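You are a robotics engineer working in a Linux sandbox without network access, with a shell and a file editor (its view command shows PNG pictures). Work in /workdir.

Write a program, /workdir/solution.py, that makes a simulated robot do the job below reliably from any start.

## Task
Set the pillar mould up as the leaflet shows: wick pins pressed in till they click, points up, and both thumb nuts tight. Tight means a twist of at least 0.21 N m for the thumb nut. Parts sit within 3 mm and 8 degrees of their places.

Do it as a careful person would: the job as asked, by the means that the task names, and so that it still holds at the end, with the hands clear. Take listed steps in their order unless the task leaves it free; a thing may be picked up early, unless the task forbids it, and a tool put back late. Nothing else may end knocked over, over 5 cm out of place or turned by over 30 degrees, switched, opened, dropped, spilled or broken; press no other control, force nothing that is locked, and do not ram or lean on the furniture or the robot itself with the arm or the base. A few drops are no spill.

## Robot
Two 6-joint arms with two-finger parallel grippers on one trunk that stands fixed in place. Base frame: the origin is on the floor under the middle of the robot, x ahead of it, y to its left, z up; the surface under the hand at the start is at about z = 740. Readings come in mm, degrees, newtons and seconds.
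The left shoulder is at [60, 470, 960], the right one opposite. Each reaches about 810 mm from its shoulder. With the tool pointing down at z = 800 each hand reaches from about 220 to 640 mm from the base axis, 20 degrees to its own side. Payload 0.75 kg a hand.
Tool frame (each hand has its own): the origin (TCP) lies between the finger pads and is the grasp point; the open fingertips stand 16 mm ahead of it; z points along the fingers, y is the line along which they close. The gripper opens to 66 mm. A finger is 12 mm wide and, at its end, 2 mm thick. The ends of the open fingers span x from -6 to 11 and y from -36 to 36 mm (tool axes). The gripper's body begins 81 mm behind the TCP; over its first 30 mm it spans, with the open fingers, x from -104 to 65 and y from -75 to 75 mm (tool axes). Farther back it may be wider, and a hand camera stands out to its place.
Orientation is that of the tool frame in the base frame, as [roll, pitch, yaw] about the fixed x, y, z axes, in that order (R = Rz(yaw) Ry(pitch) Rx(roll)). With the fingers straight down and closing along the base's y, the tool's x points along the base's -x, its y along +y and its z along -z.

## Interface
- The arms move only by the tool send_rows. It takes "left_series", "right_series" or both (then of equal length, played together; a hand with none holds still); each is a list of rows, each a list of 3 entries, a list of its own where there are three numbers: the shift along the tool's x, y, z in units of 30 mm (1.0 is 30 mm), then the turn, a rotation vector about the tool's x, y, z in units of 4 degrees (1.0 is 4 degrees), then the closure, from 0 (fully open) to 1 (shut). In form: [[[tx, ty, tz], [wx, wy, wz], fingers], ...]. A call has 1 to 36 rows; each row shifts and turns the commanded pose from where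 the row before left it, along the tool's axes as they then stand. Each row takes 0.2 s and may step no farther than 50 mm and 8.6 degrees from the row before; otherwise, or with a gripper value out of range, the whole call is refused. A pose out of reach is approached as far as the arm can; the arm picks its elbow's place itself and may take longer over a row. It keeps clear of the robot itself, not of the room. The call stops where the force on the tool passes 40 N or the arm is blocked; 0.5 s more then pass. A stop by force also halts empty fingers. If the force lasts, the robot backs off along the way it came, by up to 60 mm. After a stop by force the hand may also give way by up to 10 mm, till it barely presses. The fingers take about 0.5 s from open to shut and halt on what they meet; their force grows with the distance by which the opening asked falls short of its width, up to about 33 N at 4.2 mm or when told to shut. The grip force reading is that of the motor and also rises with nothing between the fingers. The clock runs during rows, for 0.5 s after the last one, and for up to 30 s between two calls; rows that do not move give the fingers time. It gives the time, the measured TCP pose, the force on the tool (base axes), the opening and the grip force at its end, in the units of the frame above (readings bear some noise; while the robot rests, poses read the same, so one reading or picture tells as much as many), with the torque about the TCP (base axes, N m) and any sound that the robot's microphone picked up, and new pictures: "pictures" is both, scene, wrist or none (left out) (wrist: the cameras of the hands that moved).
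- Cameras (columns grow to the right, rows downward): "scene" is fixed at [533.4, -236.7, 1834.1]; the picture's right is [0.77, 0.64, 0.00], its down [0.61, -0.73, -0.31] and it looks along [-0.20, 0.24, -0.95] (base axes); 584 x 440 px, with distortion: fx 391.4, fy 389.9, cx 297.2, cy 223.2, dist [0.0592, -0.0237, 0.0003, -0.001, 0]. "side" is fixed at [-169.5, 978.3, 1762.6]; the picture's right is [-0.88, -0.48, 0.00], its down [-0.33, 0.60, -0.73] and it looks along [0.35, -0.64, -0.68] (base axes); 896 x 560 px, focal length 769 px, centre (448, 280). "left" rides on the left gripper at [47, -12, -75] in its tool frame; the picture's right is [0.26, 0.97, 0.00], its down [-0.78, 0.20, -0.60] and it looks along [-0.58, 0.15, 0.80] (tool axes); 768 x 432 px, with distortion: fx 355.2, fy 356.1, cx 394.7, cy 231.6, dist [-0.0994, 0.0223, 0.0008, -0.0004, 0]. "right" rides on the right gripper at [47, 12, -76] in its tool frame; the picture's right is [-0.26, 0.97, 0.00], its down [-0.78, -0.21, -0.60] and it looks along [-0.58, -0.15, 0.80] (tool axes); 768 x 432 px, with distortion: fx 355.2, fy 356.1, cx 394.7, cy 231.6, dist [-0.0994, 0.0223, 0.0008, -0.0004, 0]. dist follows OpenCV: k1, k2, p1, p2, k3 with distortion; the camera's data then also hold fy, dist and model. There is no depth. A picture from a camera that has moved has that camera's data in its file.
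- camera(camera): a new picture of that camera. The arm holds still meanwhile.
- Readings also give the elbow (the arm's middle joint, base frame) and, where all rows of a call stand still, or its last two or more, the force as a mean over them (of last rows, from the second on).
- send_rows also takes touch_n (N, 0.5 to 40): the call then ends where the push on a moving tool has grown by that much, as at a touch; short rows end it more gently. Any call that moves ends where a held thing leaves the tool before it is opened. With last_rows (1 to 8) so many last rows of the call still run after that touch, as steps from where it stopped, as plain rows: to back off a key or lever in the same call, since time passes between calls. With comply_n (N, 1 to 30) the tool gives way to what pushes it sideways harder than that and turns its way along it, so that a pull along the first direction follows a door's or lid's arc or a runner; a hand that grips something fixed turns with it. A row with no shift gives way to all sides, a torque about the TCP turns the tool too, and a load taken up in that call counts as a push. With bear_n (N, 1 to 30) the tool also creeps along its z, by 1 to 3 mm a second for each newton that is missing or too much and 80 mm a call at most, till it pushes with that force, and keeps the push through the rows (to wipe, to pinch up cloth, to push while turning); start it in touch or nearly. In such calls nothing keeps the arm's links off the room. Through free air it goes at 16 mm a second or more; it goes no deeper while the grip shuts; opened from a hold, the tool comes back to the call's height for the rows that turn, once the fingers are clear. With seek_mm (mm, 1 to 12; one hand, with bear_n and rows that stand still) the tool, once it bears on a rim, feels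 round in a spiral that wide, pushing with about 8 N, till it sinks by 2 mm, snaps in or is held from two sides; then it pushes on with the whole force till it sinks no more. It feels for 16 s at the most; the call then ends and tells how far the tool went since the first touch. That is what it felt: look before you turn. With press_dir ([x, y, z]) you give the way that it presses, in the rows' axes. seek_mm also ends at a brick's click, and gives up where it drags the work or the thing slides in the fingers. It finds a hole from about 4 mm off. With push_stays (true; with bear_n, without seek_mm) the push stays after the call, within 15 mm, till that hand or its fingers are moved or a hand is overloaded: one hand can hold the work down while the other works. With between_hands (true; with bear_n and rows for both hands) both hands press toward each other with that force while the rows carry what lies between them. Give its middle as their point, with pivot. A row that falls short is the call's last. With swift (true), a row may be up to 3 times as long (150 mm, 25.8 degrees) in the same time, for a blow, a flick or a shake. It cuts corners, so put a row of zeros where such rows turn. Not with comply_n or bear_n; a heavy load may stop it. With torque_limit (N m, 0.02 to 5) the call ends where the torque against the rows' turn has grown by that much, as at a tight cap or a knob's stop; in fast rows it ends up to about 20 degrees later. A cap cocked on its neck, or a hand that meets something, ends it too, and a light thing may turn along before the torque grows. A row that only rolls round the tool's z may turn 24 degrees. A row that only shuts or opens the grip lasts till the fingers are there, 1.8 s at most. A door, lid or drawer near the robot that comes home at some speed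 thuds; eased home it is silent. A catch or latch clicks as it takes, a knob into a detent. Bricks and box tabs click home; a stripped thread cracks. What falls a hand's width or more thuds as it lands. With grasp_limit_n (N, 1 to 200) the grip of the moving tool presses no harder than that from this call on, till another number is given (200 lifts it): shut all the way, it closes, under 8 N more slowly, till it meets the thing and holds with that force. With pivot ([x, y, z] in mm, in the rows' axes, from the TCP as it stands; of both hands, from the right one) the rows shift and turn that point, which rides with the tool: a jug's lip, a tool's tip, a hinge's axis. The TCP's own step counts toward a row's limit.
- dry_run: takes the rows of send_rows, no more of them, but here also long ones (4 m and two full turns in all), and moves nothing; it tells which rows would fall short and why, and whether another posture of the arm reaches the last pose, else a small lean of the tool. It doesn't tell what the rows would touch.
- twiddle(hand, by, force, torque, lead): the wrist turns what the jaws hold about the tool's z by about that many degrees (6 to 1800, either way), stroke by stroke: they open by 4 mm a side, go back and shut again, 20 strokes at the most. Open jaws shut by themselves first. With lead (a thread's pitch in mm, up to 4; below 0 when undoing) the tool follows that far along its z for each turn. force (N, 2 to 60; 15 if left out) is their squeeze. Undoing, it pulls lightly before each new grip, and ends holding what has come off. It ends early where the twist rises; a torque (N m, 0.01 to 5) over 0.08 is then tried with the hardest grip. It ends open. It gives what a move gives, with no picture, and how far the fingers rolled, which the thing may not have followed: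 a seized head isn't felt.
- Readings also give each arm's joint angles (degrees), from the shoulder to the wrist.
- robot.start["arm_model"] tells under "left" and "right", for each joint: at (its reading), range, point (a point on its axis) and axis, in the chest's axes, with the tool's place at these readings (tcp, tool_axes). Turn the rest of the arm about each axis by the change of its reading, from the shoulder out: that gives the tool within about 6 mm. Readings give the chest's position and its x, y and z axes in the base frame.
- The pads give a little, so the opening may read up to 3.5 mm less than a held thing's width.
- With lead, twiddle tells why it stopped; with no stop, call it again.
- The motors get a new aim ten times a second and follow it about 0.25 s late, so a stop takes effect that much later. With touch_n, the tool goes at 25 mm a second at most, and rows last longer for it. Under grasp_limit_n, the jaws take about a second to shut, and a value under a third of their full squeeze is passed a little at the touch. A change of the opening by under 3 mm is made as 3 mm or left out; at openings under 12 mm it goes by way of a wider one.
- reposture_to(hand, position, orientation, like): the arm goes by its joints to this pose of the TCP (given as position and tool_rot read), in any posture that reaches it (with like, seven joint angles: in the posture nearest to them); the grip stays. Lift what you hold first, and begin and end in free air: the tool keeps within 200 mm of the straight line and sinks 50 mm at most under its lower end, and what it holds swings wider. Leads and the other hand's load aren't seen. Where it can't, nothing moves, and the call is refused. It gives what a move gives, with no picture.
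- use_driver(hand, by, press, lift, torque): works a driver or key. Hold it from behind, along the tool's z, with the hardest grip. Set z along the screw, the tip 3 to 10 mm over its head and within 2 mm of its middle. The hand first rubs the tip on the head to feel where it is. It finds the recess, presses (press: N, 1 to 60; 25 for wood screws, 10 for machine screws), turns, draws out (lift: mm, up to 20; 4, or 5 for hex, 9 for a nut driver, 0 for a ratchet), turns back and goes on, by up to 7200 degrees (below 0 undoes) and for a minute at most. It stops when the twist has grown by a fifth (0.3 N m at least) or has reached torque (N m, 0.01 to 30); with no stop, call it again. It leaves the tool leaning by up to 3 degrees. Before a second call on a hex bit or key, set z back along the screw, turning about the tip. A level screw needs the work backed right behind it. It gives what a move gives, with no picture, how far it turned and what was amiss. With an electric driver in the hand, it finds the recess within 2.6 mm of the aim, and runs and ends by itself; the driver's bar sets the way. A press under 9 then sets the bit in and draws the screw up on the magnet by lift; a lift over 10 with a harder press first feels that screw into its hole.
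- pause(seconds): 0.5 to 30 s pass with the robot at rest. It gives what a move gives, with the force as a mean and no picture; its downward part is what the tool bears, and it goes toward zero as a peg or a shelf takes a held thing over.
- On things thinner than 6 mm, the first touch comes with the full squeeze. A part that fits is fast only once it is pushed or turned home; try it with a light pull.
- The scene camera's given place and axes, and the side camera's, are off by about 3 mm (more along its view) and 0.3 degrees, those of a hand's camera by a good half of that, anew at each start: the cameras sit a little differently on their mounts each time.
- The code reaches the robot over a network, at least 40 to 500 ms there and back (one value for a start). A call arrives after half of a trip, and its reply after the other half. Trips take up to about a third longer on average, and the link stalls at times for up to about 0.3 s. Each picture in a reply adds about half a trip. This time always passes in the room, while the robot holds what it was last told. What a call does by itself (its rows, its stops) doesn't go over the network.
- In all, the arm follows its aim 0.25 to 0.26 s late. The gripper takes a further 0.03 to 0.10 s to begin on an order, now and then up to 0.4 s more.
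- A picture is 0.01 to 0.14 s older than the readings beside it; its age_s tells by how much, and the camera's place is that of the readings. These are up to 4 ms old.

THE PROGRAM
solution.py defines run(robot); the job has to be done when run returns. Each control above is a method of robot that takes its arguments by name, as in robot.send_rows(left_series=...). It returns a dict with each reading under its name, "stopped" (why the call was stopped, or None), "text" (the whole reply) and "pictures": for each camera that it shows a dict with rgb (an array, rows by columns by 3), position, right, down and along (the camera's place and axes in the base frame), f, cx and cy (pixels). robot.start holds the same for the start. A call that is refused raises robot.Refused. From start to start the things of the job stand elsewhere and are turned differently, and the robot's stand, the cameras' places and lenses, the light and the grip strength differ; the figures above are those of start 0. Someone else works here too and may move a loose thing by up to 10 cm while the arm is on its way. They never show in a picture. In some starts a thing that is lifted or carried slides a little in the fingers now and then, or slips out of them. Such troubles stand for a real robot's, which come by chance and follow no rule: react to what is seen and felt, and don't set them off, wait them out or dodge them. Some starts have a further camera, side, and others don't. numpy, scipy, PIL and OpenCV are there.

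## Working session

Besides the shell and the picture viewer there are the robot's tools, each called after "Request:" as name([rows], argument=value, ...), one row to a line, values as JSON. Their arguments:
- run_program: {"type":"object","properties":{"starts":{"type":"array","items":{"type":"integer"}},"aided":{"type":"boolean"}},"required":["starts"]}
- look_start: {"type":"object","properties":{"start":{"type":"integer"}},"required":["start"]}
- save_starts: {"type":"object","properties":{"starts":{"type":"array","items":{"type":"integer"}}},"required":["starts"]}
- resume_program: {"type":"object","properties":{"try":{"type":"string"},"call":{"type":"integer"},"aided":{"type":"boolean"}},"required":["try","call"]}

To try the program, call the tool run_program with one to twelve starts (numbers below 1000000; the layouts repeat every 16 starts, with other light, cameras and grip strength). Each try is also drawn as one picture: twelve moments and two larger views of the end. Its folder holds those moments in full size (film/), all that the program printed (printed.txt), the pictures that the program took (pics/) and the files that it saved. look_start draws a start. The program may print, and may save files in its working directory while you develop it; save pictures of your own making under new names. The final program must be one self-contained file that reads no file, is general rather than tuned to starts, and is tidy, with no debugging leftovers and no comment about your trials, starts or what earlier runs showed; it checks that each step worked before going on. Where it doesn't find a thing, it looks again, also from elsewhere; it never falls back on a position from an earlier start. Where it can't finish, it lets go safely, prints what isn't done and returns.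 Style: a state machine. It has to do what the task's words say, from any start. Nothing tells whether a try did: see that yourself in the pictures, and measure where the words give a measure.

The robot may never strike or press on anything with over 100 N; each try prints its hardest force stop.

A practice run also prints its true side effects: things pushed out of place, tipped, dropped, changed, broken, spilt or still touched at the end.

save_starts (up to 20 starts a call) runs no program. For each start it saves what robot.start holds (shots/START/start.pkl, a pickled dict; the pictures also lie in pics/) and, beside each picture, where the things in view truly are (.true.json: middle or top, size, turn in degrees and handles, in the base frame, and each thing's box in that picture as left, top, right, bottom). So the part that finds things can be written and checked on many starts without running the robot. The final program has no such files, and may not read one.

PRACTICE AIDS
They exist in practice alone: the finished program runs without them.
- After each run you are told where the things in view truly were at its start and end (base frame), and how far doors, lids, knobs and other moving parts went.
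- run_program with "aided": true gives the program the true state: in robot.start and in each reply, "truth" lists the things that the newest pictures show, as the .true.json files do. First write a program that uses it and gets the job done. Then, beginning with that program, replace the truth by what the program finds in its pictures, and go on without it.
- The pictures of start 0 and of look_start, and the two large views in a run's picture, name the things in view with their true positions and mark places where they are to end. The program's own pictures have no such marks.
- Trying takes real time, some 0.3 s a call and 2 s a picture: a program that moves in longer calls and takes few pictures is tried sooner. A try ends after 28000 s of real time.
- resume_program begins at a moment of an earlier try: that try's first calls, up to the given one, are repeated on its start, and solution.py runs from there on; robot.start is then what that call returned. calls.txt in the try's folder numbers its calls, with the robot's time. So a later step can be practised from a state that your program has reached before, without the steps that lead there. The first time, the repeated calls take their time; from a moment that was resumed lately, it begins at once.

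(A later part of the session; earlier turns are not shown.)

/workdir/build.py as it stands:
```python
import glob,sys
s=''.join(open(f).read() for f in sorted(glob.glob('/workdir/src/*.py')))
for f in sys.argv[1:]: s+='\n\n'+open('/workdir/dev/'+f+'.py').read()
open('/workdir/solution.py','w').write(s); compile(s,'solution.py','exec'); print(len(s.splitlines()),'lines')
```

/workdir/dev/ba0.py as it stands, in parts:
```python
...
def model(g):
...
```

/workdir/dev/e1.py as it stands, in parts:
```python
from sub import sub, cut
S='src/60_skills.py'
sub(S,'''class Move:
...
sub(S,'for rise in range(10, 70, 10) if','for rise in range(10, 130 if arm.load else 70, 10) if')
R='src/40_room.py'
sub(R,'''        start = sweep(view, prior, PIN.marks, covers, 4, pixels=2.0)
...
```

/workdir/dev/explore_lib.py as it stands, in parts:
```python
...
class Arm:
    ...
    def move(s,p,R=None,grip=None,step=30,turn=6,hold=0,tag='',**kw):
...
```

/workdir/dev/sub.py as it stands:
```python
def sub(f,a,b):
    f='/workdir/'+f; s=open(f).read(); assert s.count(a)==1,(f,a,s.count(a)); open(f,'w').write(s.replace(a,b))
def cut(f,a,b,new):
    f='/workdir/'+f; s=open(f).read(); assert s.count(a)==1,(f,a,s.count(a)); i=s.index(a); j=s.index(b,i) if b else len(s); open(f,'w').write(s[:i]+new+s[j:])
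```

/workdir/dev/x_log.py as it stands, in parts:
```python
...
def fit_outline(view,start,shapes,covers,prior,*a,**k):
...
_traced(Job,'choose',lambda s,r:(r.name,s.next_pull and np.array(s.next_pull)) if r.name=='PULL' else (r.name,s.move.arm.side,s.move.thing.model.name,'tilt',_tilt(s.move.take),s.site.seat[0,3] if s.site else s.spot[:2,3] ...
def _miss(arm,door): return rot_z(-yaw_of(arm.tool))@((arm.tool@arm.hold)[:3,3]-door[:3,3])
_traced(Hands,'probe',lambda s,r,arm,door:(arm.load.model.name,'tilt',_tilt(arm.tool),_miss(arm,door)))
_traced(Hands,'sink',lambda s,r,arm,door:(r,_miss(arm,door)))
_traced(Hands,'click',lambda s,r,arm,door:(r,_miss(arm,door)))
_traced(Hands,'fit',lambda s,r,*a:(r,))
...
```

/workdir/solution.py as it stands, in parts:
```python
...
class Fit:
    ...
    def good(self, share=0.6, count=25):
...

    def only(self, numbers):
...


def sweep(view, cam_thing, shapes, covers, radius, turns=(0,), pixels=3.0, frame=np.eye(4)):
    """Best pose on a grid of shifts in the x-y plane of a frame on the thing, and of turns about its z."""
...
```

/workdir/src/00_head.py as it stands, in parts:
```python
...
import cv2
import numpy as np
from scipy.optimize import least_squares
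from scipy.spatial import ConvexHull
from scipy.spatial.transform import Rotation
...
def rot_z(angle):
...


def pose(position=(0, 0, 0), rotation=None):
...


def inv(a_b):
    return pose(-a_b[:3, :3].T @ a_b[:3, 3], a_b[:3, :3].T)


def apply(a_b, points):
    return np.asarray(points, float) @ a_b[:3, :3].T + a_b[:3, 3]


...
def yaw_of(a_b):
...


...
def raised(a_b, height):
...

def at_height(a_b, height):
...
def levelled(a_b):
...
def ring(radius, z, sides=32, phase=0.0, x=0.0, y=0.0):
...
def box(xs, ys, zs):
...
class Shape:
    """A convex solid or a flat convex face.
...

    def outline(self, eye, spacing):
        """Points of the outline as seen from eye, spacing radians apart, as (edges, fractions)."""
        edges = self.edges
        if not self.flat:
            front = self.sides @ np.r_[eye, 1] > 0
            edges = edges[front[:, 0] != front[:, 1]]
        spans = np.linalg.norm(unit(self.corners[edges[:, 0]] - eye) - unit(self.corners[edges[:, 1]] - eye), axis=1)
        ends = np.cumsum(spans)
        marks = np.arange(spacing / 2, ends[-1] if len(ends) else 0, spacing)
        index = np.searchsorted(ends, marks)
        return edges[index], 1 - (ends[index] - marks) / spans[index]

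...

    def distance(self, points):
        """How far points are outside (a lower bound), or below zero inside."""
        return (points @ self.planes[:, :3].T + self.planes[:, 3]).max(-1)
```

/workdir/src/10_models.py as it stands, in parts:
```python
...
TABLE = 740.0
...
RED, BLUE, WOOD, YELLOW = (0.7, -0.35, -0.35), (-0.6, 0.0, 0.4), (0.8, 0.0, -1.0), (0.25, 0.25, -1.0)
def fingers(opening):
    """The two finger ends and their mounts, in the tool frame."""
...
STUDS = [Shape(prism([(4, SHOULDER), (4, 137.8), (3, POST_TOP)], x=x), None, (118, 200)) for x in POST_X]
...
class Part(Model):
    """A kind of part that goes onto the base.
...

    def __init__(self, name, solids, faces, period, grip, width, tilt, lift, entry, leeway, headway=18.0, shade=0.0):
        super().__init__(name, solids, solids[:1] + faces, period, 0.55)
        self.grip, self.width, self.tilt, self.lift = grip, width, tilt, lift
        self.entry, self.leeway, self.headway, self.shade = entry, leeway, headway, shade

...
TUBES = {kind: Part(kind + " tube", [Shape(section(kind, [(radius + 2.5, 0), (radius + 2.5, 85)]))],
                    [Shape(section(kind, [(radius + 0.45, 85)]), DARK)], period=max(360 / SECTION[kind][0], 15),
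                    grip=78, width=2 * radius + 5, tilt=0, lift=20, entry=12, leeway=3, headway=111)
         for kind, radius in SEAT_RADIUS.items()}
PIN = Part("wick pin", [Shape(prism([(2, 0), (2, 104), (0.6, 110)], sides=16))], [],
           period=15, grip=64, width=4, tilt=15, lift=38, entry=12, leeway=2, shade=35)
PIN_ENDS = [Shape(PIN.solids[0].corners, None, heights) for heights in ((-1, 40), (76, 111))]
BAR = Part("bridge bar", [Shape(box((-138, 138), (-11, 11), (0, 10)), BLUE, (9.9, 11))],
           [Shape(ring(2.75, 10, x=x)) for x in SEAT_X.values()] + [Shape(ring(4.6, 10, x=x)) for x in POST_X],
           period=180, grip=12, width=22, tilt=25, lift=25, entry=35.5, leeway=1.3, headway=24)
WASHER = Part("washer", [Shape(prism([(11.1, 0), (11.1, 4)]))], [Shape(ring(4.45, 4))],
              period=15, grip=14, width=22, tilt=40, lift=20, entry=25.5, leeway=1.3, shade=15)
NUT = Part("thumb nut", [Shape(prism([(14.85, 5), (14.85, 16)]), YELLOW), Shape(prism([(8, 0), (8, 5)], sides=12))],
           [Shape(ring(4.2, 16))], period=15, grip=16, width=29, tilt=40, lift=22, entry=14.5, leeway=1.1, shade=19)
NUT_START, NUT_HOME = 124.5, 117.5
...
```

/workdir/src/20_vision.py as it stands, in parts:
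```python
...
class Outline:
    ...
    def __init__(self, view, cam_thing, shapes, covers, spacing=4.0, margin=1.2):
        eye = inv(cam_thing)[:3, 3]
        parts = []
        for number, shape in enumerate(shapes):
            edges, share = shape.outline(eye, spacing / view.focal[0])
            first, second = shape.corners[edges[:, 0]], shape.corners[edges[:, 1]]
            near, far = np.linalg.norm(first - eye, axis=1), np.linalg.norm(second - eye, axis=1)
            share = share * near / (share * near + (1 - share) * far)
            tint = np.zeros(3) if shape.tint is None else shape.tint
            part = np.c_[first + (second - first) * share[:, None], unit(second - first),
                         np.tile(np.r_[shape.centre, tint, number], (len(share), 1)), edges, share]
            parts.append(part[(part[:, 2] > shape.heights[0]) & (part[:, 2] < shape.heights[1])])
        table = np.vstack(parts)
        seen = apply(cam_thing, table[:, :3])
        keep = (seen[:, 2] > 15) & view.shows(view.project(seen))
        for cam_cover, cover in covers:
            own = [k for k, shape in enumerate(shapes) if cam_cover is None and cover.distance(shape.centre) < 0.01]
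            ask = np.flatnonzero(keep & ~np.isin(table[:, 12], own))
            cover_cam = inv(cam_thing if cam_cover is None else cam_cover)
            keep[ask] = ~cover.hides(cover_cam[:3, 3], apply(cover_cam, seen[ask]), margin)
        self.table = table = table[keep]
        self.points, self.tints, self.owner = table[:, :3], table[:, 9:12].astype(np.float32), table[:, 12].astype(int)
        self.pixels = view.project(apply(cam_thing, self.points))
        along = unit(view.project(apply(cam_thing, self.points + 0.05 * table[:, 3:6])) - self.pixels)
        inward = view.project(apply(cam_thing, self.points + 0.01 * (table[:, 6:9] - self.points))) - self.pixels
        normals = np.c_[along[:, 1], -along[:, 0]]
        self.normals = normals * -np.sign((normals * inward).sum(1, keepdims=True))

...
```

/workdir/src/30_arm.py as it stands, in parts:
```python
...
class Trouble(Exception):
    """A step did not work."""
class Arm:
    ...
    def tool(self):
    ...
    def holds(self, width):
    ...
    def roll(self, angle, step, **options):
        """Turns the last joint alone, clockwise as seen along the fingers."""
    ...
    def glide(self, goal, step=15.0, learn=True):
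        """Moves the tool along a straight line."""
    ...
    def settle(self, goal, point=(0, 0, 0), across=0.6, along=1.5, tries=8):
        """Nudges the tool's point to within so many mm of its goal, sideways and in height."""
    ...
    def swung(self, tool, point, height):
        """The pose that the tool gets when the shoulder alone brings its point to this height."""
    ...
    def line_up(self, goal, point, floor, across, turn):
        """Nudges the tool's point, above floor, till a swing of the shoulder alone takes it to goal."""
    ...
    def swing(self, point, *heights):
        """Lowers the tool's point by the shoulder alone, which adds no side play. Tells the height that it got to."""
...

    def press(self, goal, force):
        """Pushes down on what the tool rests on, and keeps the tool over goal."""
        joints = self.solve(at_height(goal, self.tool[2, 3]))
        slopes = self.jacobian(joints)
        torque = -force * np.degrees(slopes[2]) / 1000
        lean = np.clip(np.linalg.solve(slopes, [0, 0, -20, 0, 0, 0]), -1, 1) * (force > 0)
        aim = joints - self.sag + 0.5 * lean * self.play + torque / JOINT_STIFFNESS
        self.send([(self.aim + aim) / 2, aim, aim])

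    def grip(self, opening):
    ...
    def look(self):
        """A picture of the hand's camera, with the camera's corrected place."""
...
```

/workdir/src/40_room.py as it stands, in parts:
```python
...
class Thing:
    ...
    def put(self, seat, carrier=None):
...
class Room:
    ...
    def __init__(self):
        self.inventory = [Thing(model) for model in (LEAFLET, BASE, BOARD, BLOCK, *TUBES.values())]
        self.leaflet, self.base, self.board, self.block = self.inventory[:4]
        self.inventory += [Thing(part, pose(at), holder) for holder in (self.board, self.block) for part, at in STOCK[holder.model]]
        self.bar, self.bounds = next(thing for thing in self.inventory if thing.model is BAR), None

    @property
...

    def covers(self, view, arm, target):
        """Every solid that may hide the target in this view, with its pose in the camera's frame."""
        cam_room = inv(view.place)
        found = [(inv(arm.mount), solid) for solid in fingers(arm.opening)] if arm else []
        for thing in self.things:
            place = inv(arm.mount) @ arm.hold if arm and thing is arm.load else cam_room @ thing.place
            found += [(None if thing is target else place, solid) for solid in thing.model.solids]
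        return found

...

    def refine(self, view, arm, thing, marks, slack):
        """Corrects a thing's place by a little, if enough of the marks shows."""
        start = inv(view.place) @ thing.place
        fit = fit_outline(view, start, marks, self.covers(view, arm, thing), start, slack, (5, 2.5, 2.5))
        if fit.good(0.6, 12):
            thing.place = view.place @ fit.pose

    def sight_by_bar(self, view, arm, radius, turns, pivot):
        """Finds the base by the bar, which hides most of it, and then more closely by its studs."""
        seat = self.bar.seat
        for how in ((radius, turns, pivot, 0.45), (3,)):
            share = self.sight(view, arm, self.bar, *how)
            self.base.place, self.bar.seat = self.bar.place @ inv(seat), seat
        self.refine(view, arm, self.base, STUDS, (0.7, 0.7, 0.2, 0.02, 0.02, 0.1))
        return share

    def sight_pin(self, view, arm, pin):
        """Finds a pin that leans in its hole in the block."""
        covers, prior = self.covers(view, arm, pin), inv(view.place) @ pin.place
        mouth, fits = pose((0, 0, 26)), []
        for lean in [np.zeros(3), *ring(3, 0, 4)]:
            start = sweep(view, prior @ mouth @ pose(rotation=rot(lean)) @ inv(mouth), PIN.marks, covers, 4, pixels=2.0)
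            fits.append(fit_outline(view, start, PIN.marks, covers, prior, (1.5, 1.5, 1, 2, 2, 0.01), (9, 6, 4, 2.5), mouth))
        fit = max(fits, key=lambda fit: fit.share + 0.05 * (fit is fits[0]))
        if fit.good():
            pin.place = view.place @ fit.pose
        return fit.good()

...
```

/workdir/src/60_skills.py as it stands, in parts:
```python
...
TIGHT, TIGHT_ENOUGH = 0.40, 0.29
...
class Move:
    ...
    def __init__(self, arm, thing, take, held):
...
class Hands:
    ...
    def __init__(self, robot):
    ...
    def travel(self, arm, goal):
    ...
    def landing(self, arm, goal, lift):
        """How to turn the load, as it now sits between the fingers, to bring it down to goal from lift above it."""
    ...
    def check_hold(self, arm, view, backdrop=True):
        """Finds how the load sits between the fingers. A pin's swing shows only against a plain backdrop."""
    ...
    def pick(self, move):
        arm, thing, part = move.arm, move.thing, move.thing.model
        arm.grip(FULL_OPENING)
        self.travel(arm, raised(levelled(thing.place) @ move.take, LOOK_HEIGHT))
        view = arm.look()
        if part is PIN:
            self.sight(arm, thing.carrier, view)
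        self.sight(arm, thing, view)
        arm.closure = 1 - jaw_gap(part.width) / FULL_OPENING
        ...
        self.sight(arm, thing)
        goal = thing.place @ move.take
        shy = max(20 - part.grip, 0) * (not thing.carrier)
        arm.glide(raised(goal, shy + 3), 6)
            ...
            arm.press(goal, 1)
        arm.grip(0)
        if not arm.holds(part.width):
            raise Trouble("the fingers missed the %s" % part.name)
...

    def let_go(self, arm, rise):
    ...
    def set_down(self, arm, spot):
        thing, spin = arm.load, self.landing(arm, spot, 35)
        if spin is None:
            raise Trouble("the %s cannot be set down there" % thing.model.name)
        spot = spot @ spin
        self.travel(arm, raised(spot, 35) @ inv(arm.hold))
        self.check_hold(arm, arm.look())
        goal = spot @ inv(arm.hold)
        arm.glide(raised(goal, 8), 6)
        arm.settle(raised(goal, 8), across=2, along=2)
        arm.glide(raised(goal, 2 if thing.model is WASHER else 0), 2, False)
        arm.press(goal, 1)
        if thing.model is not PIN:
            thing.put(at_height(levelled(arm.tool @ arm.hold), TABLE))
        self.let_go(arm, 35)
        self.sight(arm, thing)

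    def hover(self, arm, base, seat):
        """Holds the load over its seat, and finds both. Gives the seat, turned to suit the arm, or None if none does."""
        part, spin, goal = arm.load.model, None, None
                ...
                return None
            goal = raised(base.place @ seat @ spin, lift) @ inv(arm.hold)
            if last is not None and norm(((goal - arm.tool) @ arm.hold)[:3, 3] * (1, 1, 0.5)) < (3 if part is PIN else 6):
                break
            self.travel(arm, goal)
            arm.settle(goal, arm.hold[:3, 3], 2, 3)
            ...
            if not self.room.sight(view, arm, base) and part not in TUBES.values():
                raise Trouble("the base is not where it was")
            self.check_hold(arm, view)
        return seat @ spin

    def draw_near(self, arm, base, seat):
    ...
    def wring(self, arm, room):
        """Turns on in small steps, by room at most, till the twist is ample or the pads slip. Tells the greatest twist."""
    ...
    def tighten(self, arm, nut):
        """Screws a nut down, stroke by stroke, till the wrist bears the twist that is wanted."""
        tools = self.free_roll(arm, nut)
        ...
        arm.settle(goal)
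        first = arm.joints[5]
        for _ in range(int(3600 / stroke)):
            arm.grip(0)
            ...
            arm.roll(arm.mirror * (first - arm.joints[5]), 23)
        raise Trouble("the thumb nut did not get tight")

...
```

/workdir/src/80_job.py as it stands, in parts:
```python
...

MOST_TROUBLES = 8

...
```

View /workdir/tmp/a.png

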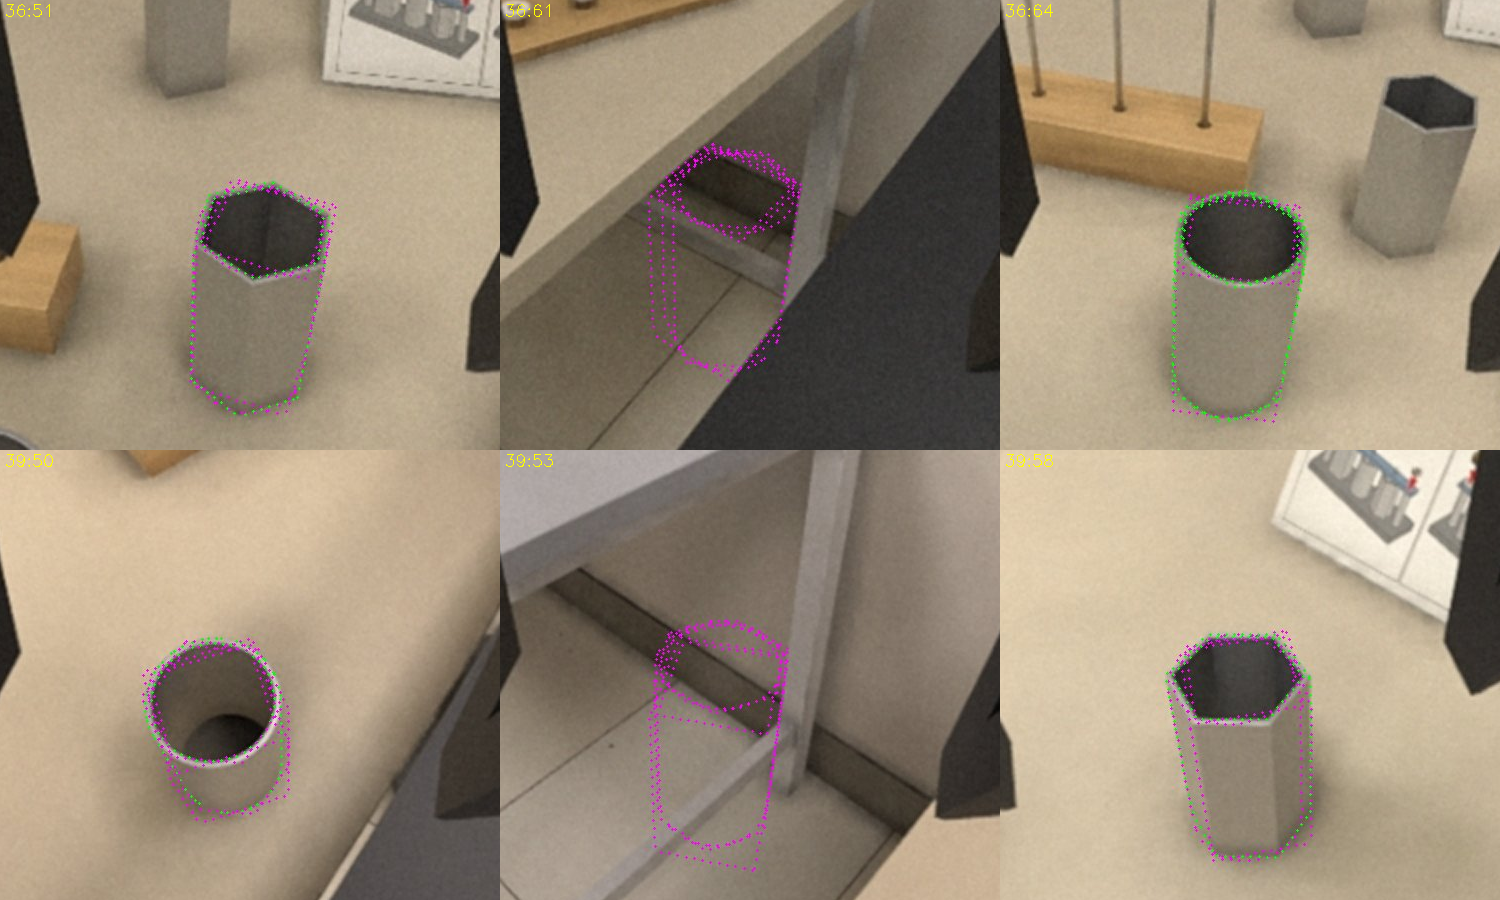

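```bash
cd /workdir/dev && python3 - <<'EOF'
from sub import *
sub('src/00_head.py','''def inv(a_b):
    return pose(-a_b[:3, :3].T @ a_b[:3, 3], a_b[:3, :3].T)


''','')
sub('src/00_head.py','import numpy as np\n','import numpy as np\nfrom numpy.linalg import inv\n')
sub('src/00_head.py','''    def outline(self, eye, spacing):''','''    def moved(self, a_b):
        return Shape(apply(a_b, self.corners), self.tint, np.add(self.heights, a_b[2, 3]))

    def outline(self, eye, spacing):''')
M='src/10_models.py'
sub(M,'''    def __init__(self, name, solids, faces, period, grip, width, tilt, lift, entry, leeway, headway=18.0, shade=0.0):
        super().__init__(name, solids, solids[:1] + faces, period, 0.55)''','''    def __init__(self, name, solids, faces, period, grip, width, tilt, lift, entry, leeway, headway=18.0, shade=0.0):
        super().__init__(name, solids, faces + solids[:1], period, 0.55)''')
sub(M,'''BAR = Part("bridge bar", [Shape(box((-138, 138), (-11, 11), (0, 10)), BLUE, (9.9, 11))],
           [Shape(ring(2.75''','''BAR = Part("bridge bar", [Shape(box((-138, 138), (-11, 11), (0, 10)), None, (0, 0))],
           [Shape([(-138, -11, 10), (138, -11, 10), (138, 11, 10), (-138, 11, 10)], BLUE)]
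           + [Shape(ring(2.75''')
sub(M,'(14.85, 5), (14.85, 16)','(14.65, 5), (14.65, 16)')
R='src/40_room.py'
cut(R,'    def covers(self, view, arm, target):','    def refine(','''    def riders(self, thing):
        """The parts on the base, which count as a part of it when it is looked for."""
        return [rider for rider in self.things if thing is self.base is rider.carrier]

    def marks(self, thing):
        plain = [rider for rider in self.riders(thing) if rider.model.width > 25 and rider.model is not NUT or rider.model is BAR]
        return thing.model.marks + [rider.model.marks[0].moved(levelled(rider.seat)) for rider in plain]

    def covers(self, view, arm, target):
        """Every solid that may hide the target in this view, with its pose in the camera's frame."""
        cam_room, riders = inv(view.place), self.riders(target)
        found = [(inv(arm.mount), solid) for solid in fingers(arm.opening)]
        for thing in self.things:
            place = inv(arm.mount) @ arm.hold if thing is arm.load else cam_room @ thing.place
            found += [(None, solid.moved(thing.seat)) if thing in riders else (None if thing is target else place, solid)
                      for solid in thing.model.solids]
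        return found

    def sight(self, view, arm, thing, radius=10.0, turns=(0,), pivot=np.eye(4), share=0.6):
        """Finds a standing thing near its known place, and notes where it is. Tells how well it fits, or 0."""
        if thing.model is PIN:
            return self.sight_pin(view, arm, thing)
        cam_room, known, marks, covers = inv(view.place), thing.place, self.marks(thing), self.covers(view, arm, thing)
        prior = cam_room @ at_height(levelled(known), thing.foot)
        start = sweep(view, prior, marks, covers, radius, turns, 2.0 if radius < 15 else 3.0, pivot)
        fit = fit_outline(view, start, marks, covers, start, (6, 6, 1.5, 0.3, 0.3, 4), (7, 4, 2.5, 2.5))
        if not fit.good(share):
            return 0
        thing.place = view.place @ fit.pose
        return fit.share + fit.only([0]).share

''')
sub(R,"plain = [rider for rider in self.riders(thing) if rider.model.width > 25 and rider.model is not NUT or rider.model is BAR]","plain = [rider for rider in self.riders(thing) if rider.model in (BAR, *TUBES.values())]")
cut(R,'    def sight_by_bar(','    def sight_pin(','')
sub(R,'''        self.bar, self.bounds = next(thing for thing in self.inventory if thing.model is BAR), None
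''','''        self.bounds = None
''')
S='src/60_skills.py'
cut(S,'''        goal = thing.place @ move.take
''','''        arm.grip(0)
        if not arm.holds(part.width)''','''        if thing.carrier or part.grip > 20:
            arm.glide(raised(thing.place @ move.take, 3), 6)
            arm.settle(thing.place @ move.take, across=0.8, along=1.0)
        else:
            arm.touch_down(thing.place @ move.take, 15)
''')
cut(S,'''        thing, spin = arm.load, self.landing(arm, spot, 35)''','    def hover(','''        thing, spin = arm.load, self.landing(arm, spot, 35)
        if spin is None:
            raise Trouble("the %s cannot be set down there" % thing.model.name)
        self.travel(arm, raised(spot @ spin, 35) @ inv(arm.hold))
        self.check_hold(arm, arm.look())
        on_table = spot[2, 3] == TABLE
        if not arm.touch_down(spot @ spin @ inv(arm.hold), 15 if on_table else 33):
            raise Trouble("something is in the way of the %s" % thing.model.name)
        if on_table:
            thing.put(at_height(levelled(arm.tool @ arm.hold), TABLE))
        self.let_go(arm, 35)
        self.sight(arm, thing)

''')
sub(S,'''            goal = raised(base.place @ seat @ spin, lift) @ inv(arm.hold)
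''','''            goal = raised(base.place @ seat @ spin, lift) @ inv(arm.hold)
            if part is BAR:
                goal = next(filter(arm.reaches, (goal @ pose((0, aside * arm.mirror, 0)) for aside in (36, -36))), goal)
''')
sub(S,'''                raise Trouble("the base is not where it was")
            self.check_hold''','''                raise Trouble("the base is not where it was")
            if part in (WASHER, NUT):
                self.room.refine(view, arm, base, [STUDS[int(seat[0, 3] > 0)]], (0.7, 0.7, 0.2, 0.02, 0.02, 0.1))
            self.check_hold''')
sub(S,'''        """Holds the load over its seat, and finds both. Gives the seat, turned to suit the arm, or None if none does."""''',
'''        """Holds the load over its seat, or the bar beside it, and finds both.

        Gives the seat, turned to suit the arm, or None if no turn does.
        """''')
cut(S,'''        first = arm.joints[5]
''','''        raise Trouble("the thumb nut did not get tight")''','''        first, firm_grips = arm.joints[5], 0
        for _ in range(int(3600 / stroke) + 3):
            arm.grip(0)
            if not arm.holds(NUT.width):
                raise Trouble("the fingers missed the thumb nut")
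            arm.press(arm.tool, 1)
            free = not firm_grips and arm.roll(stroke - 20, 10, torque_limit=0.15) and arm.twist < 0.15
            twist = 0 if free else self.wring(arm, stroke - arm.mirror * (arm.joints[5] - first))
            if free:
                arm.press(arm.tool, 0)
            arm.grip(NUT.width + 14)
            firm_grips = (firm_grips + 1) * (twist >= TIGHT_ENOUGH)
            if firm_grips == 2:
                arm.glide(raised(arm.tool, 35), 8)
                nut.put(at_height(nut.seat, NUT_HOME), nut.carrier)
                return
            if arm.tool[2, 3] < goal[2, 3] - 3.5:
                arm.settle(at_height(arm.tool, goal[2, 3] - 1.5), across=1.2)
            turned = arm.mirror * (arm.joints[5] - first)
            arm.roll(60 * (firm_grips and turned < 30) - turned, 23)
''')
sub(S,'"""Screws a nut down, stroke by stroke, till the wrist bears the twist that is wanted."""','''"""Screws a nut down, stroke by stroke, till it bears the wanted twist in two different grips.

        The fingers do not follow it all the way down, as they would then meet the bar.
        """''')
A='src/30_arm.py'
sub(A,'''    def press(self, goal, force):''','''    def touch_down(self, goal, height):
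        """Lowers the tool from a height above goal till it rests on something. Tells whether that is about at goal."""
        origin, level = np.zeros(3), goal[2, 3]
        self.glide(self.swung(goal, origin, level + height), 6)
        self.line_up(goal, origin, level + height - 3, 0.8, 1.0)
        for aim in level + np.arange(height - 6, -15, -3):
            if self.swing(origin, aim) > aim + 5:
                break
        self.press(self.tool, 0.5)
        return abs(self.tool[2, 3] - level) < 11

    def press(self, goal, force):''')
sub('src/80_job.py','MOST_TROUBLES = 8','MOST_TROUBLES = 10')
L='dev/x_log.py'
sub(L,"def _miss(arm,door): return rot_z(-yaw_of(arm.tool))@((arm.tool@arm.hold)[:3,3]-door[:3,3])","""def _miss(arm,door):
    f=sys._getframe(1)
    while 'seen' not in f.f_locals: f=f.f_back
    return rot_z(-yaw_of(arm.tool))@((arm.tool@arm.hold)[:3,3]-f.f_locals['seen'][:3,3])""")
EOF
cd .. && grep -n "room.bar\|self.bar" src/*.py; python3 build.py x_log && python3 -m pyflakes solution.py 2>/dev/null | head; cd dev && python3 mock.py 9 | cut -c1-200
```

```text
1883 lines
9 10s v5 v5 Lpin0 Lpin0 Lpin0 Lsqu0 Lrou0 Lhex0 P122/15/210 Rbar0 Rwas0 Rwas30 Rnut0 Rnut30 T T OK [326.  23. -87.]
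```

```bash
cd /workdir/dev && python3 - <<'EOF'
from sub import *
sub('src/20_vision.py','if cam_cover is None and cover.distance(shape.centre) < 0.01]','if cam_cover is None and cover.bears(shape)]')
sub('src/00_head.py','''    def distance(self, points):''','''    def bears(self, shape):
        """Whether a shape lies on this solid's surface, or just under it."""
        return self.distance(shape.centre) < 0.01 and self.distance(shape.corners).min() > -3.5

    def distance(self, points):''')
sub('src/40_room.py','moved(levelled(rider.seat))','moved(rider.seat)')
EOF
cd .. && python3 build.py x_log
```

```text
1887 lines
```

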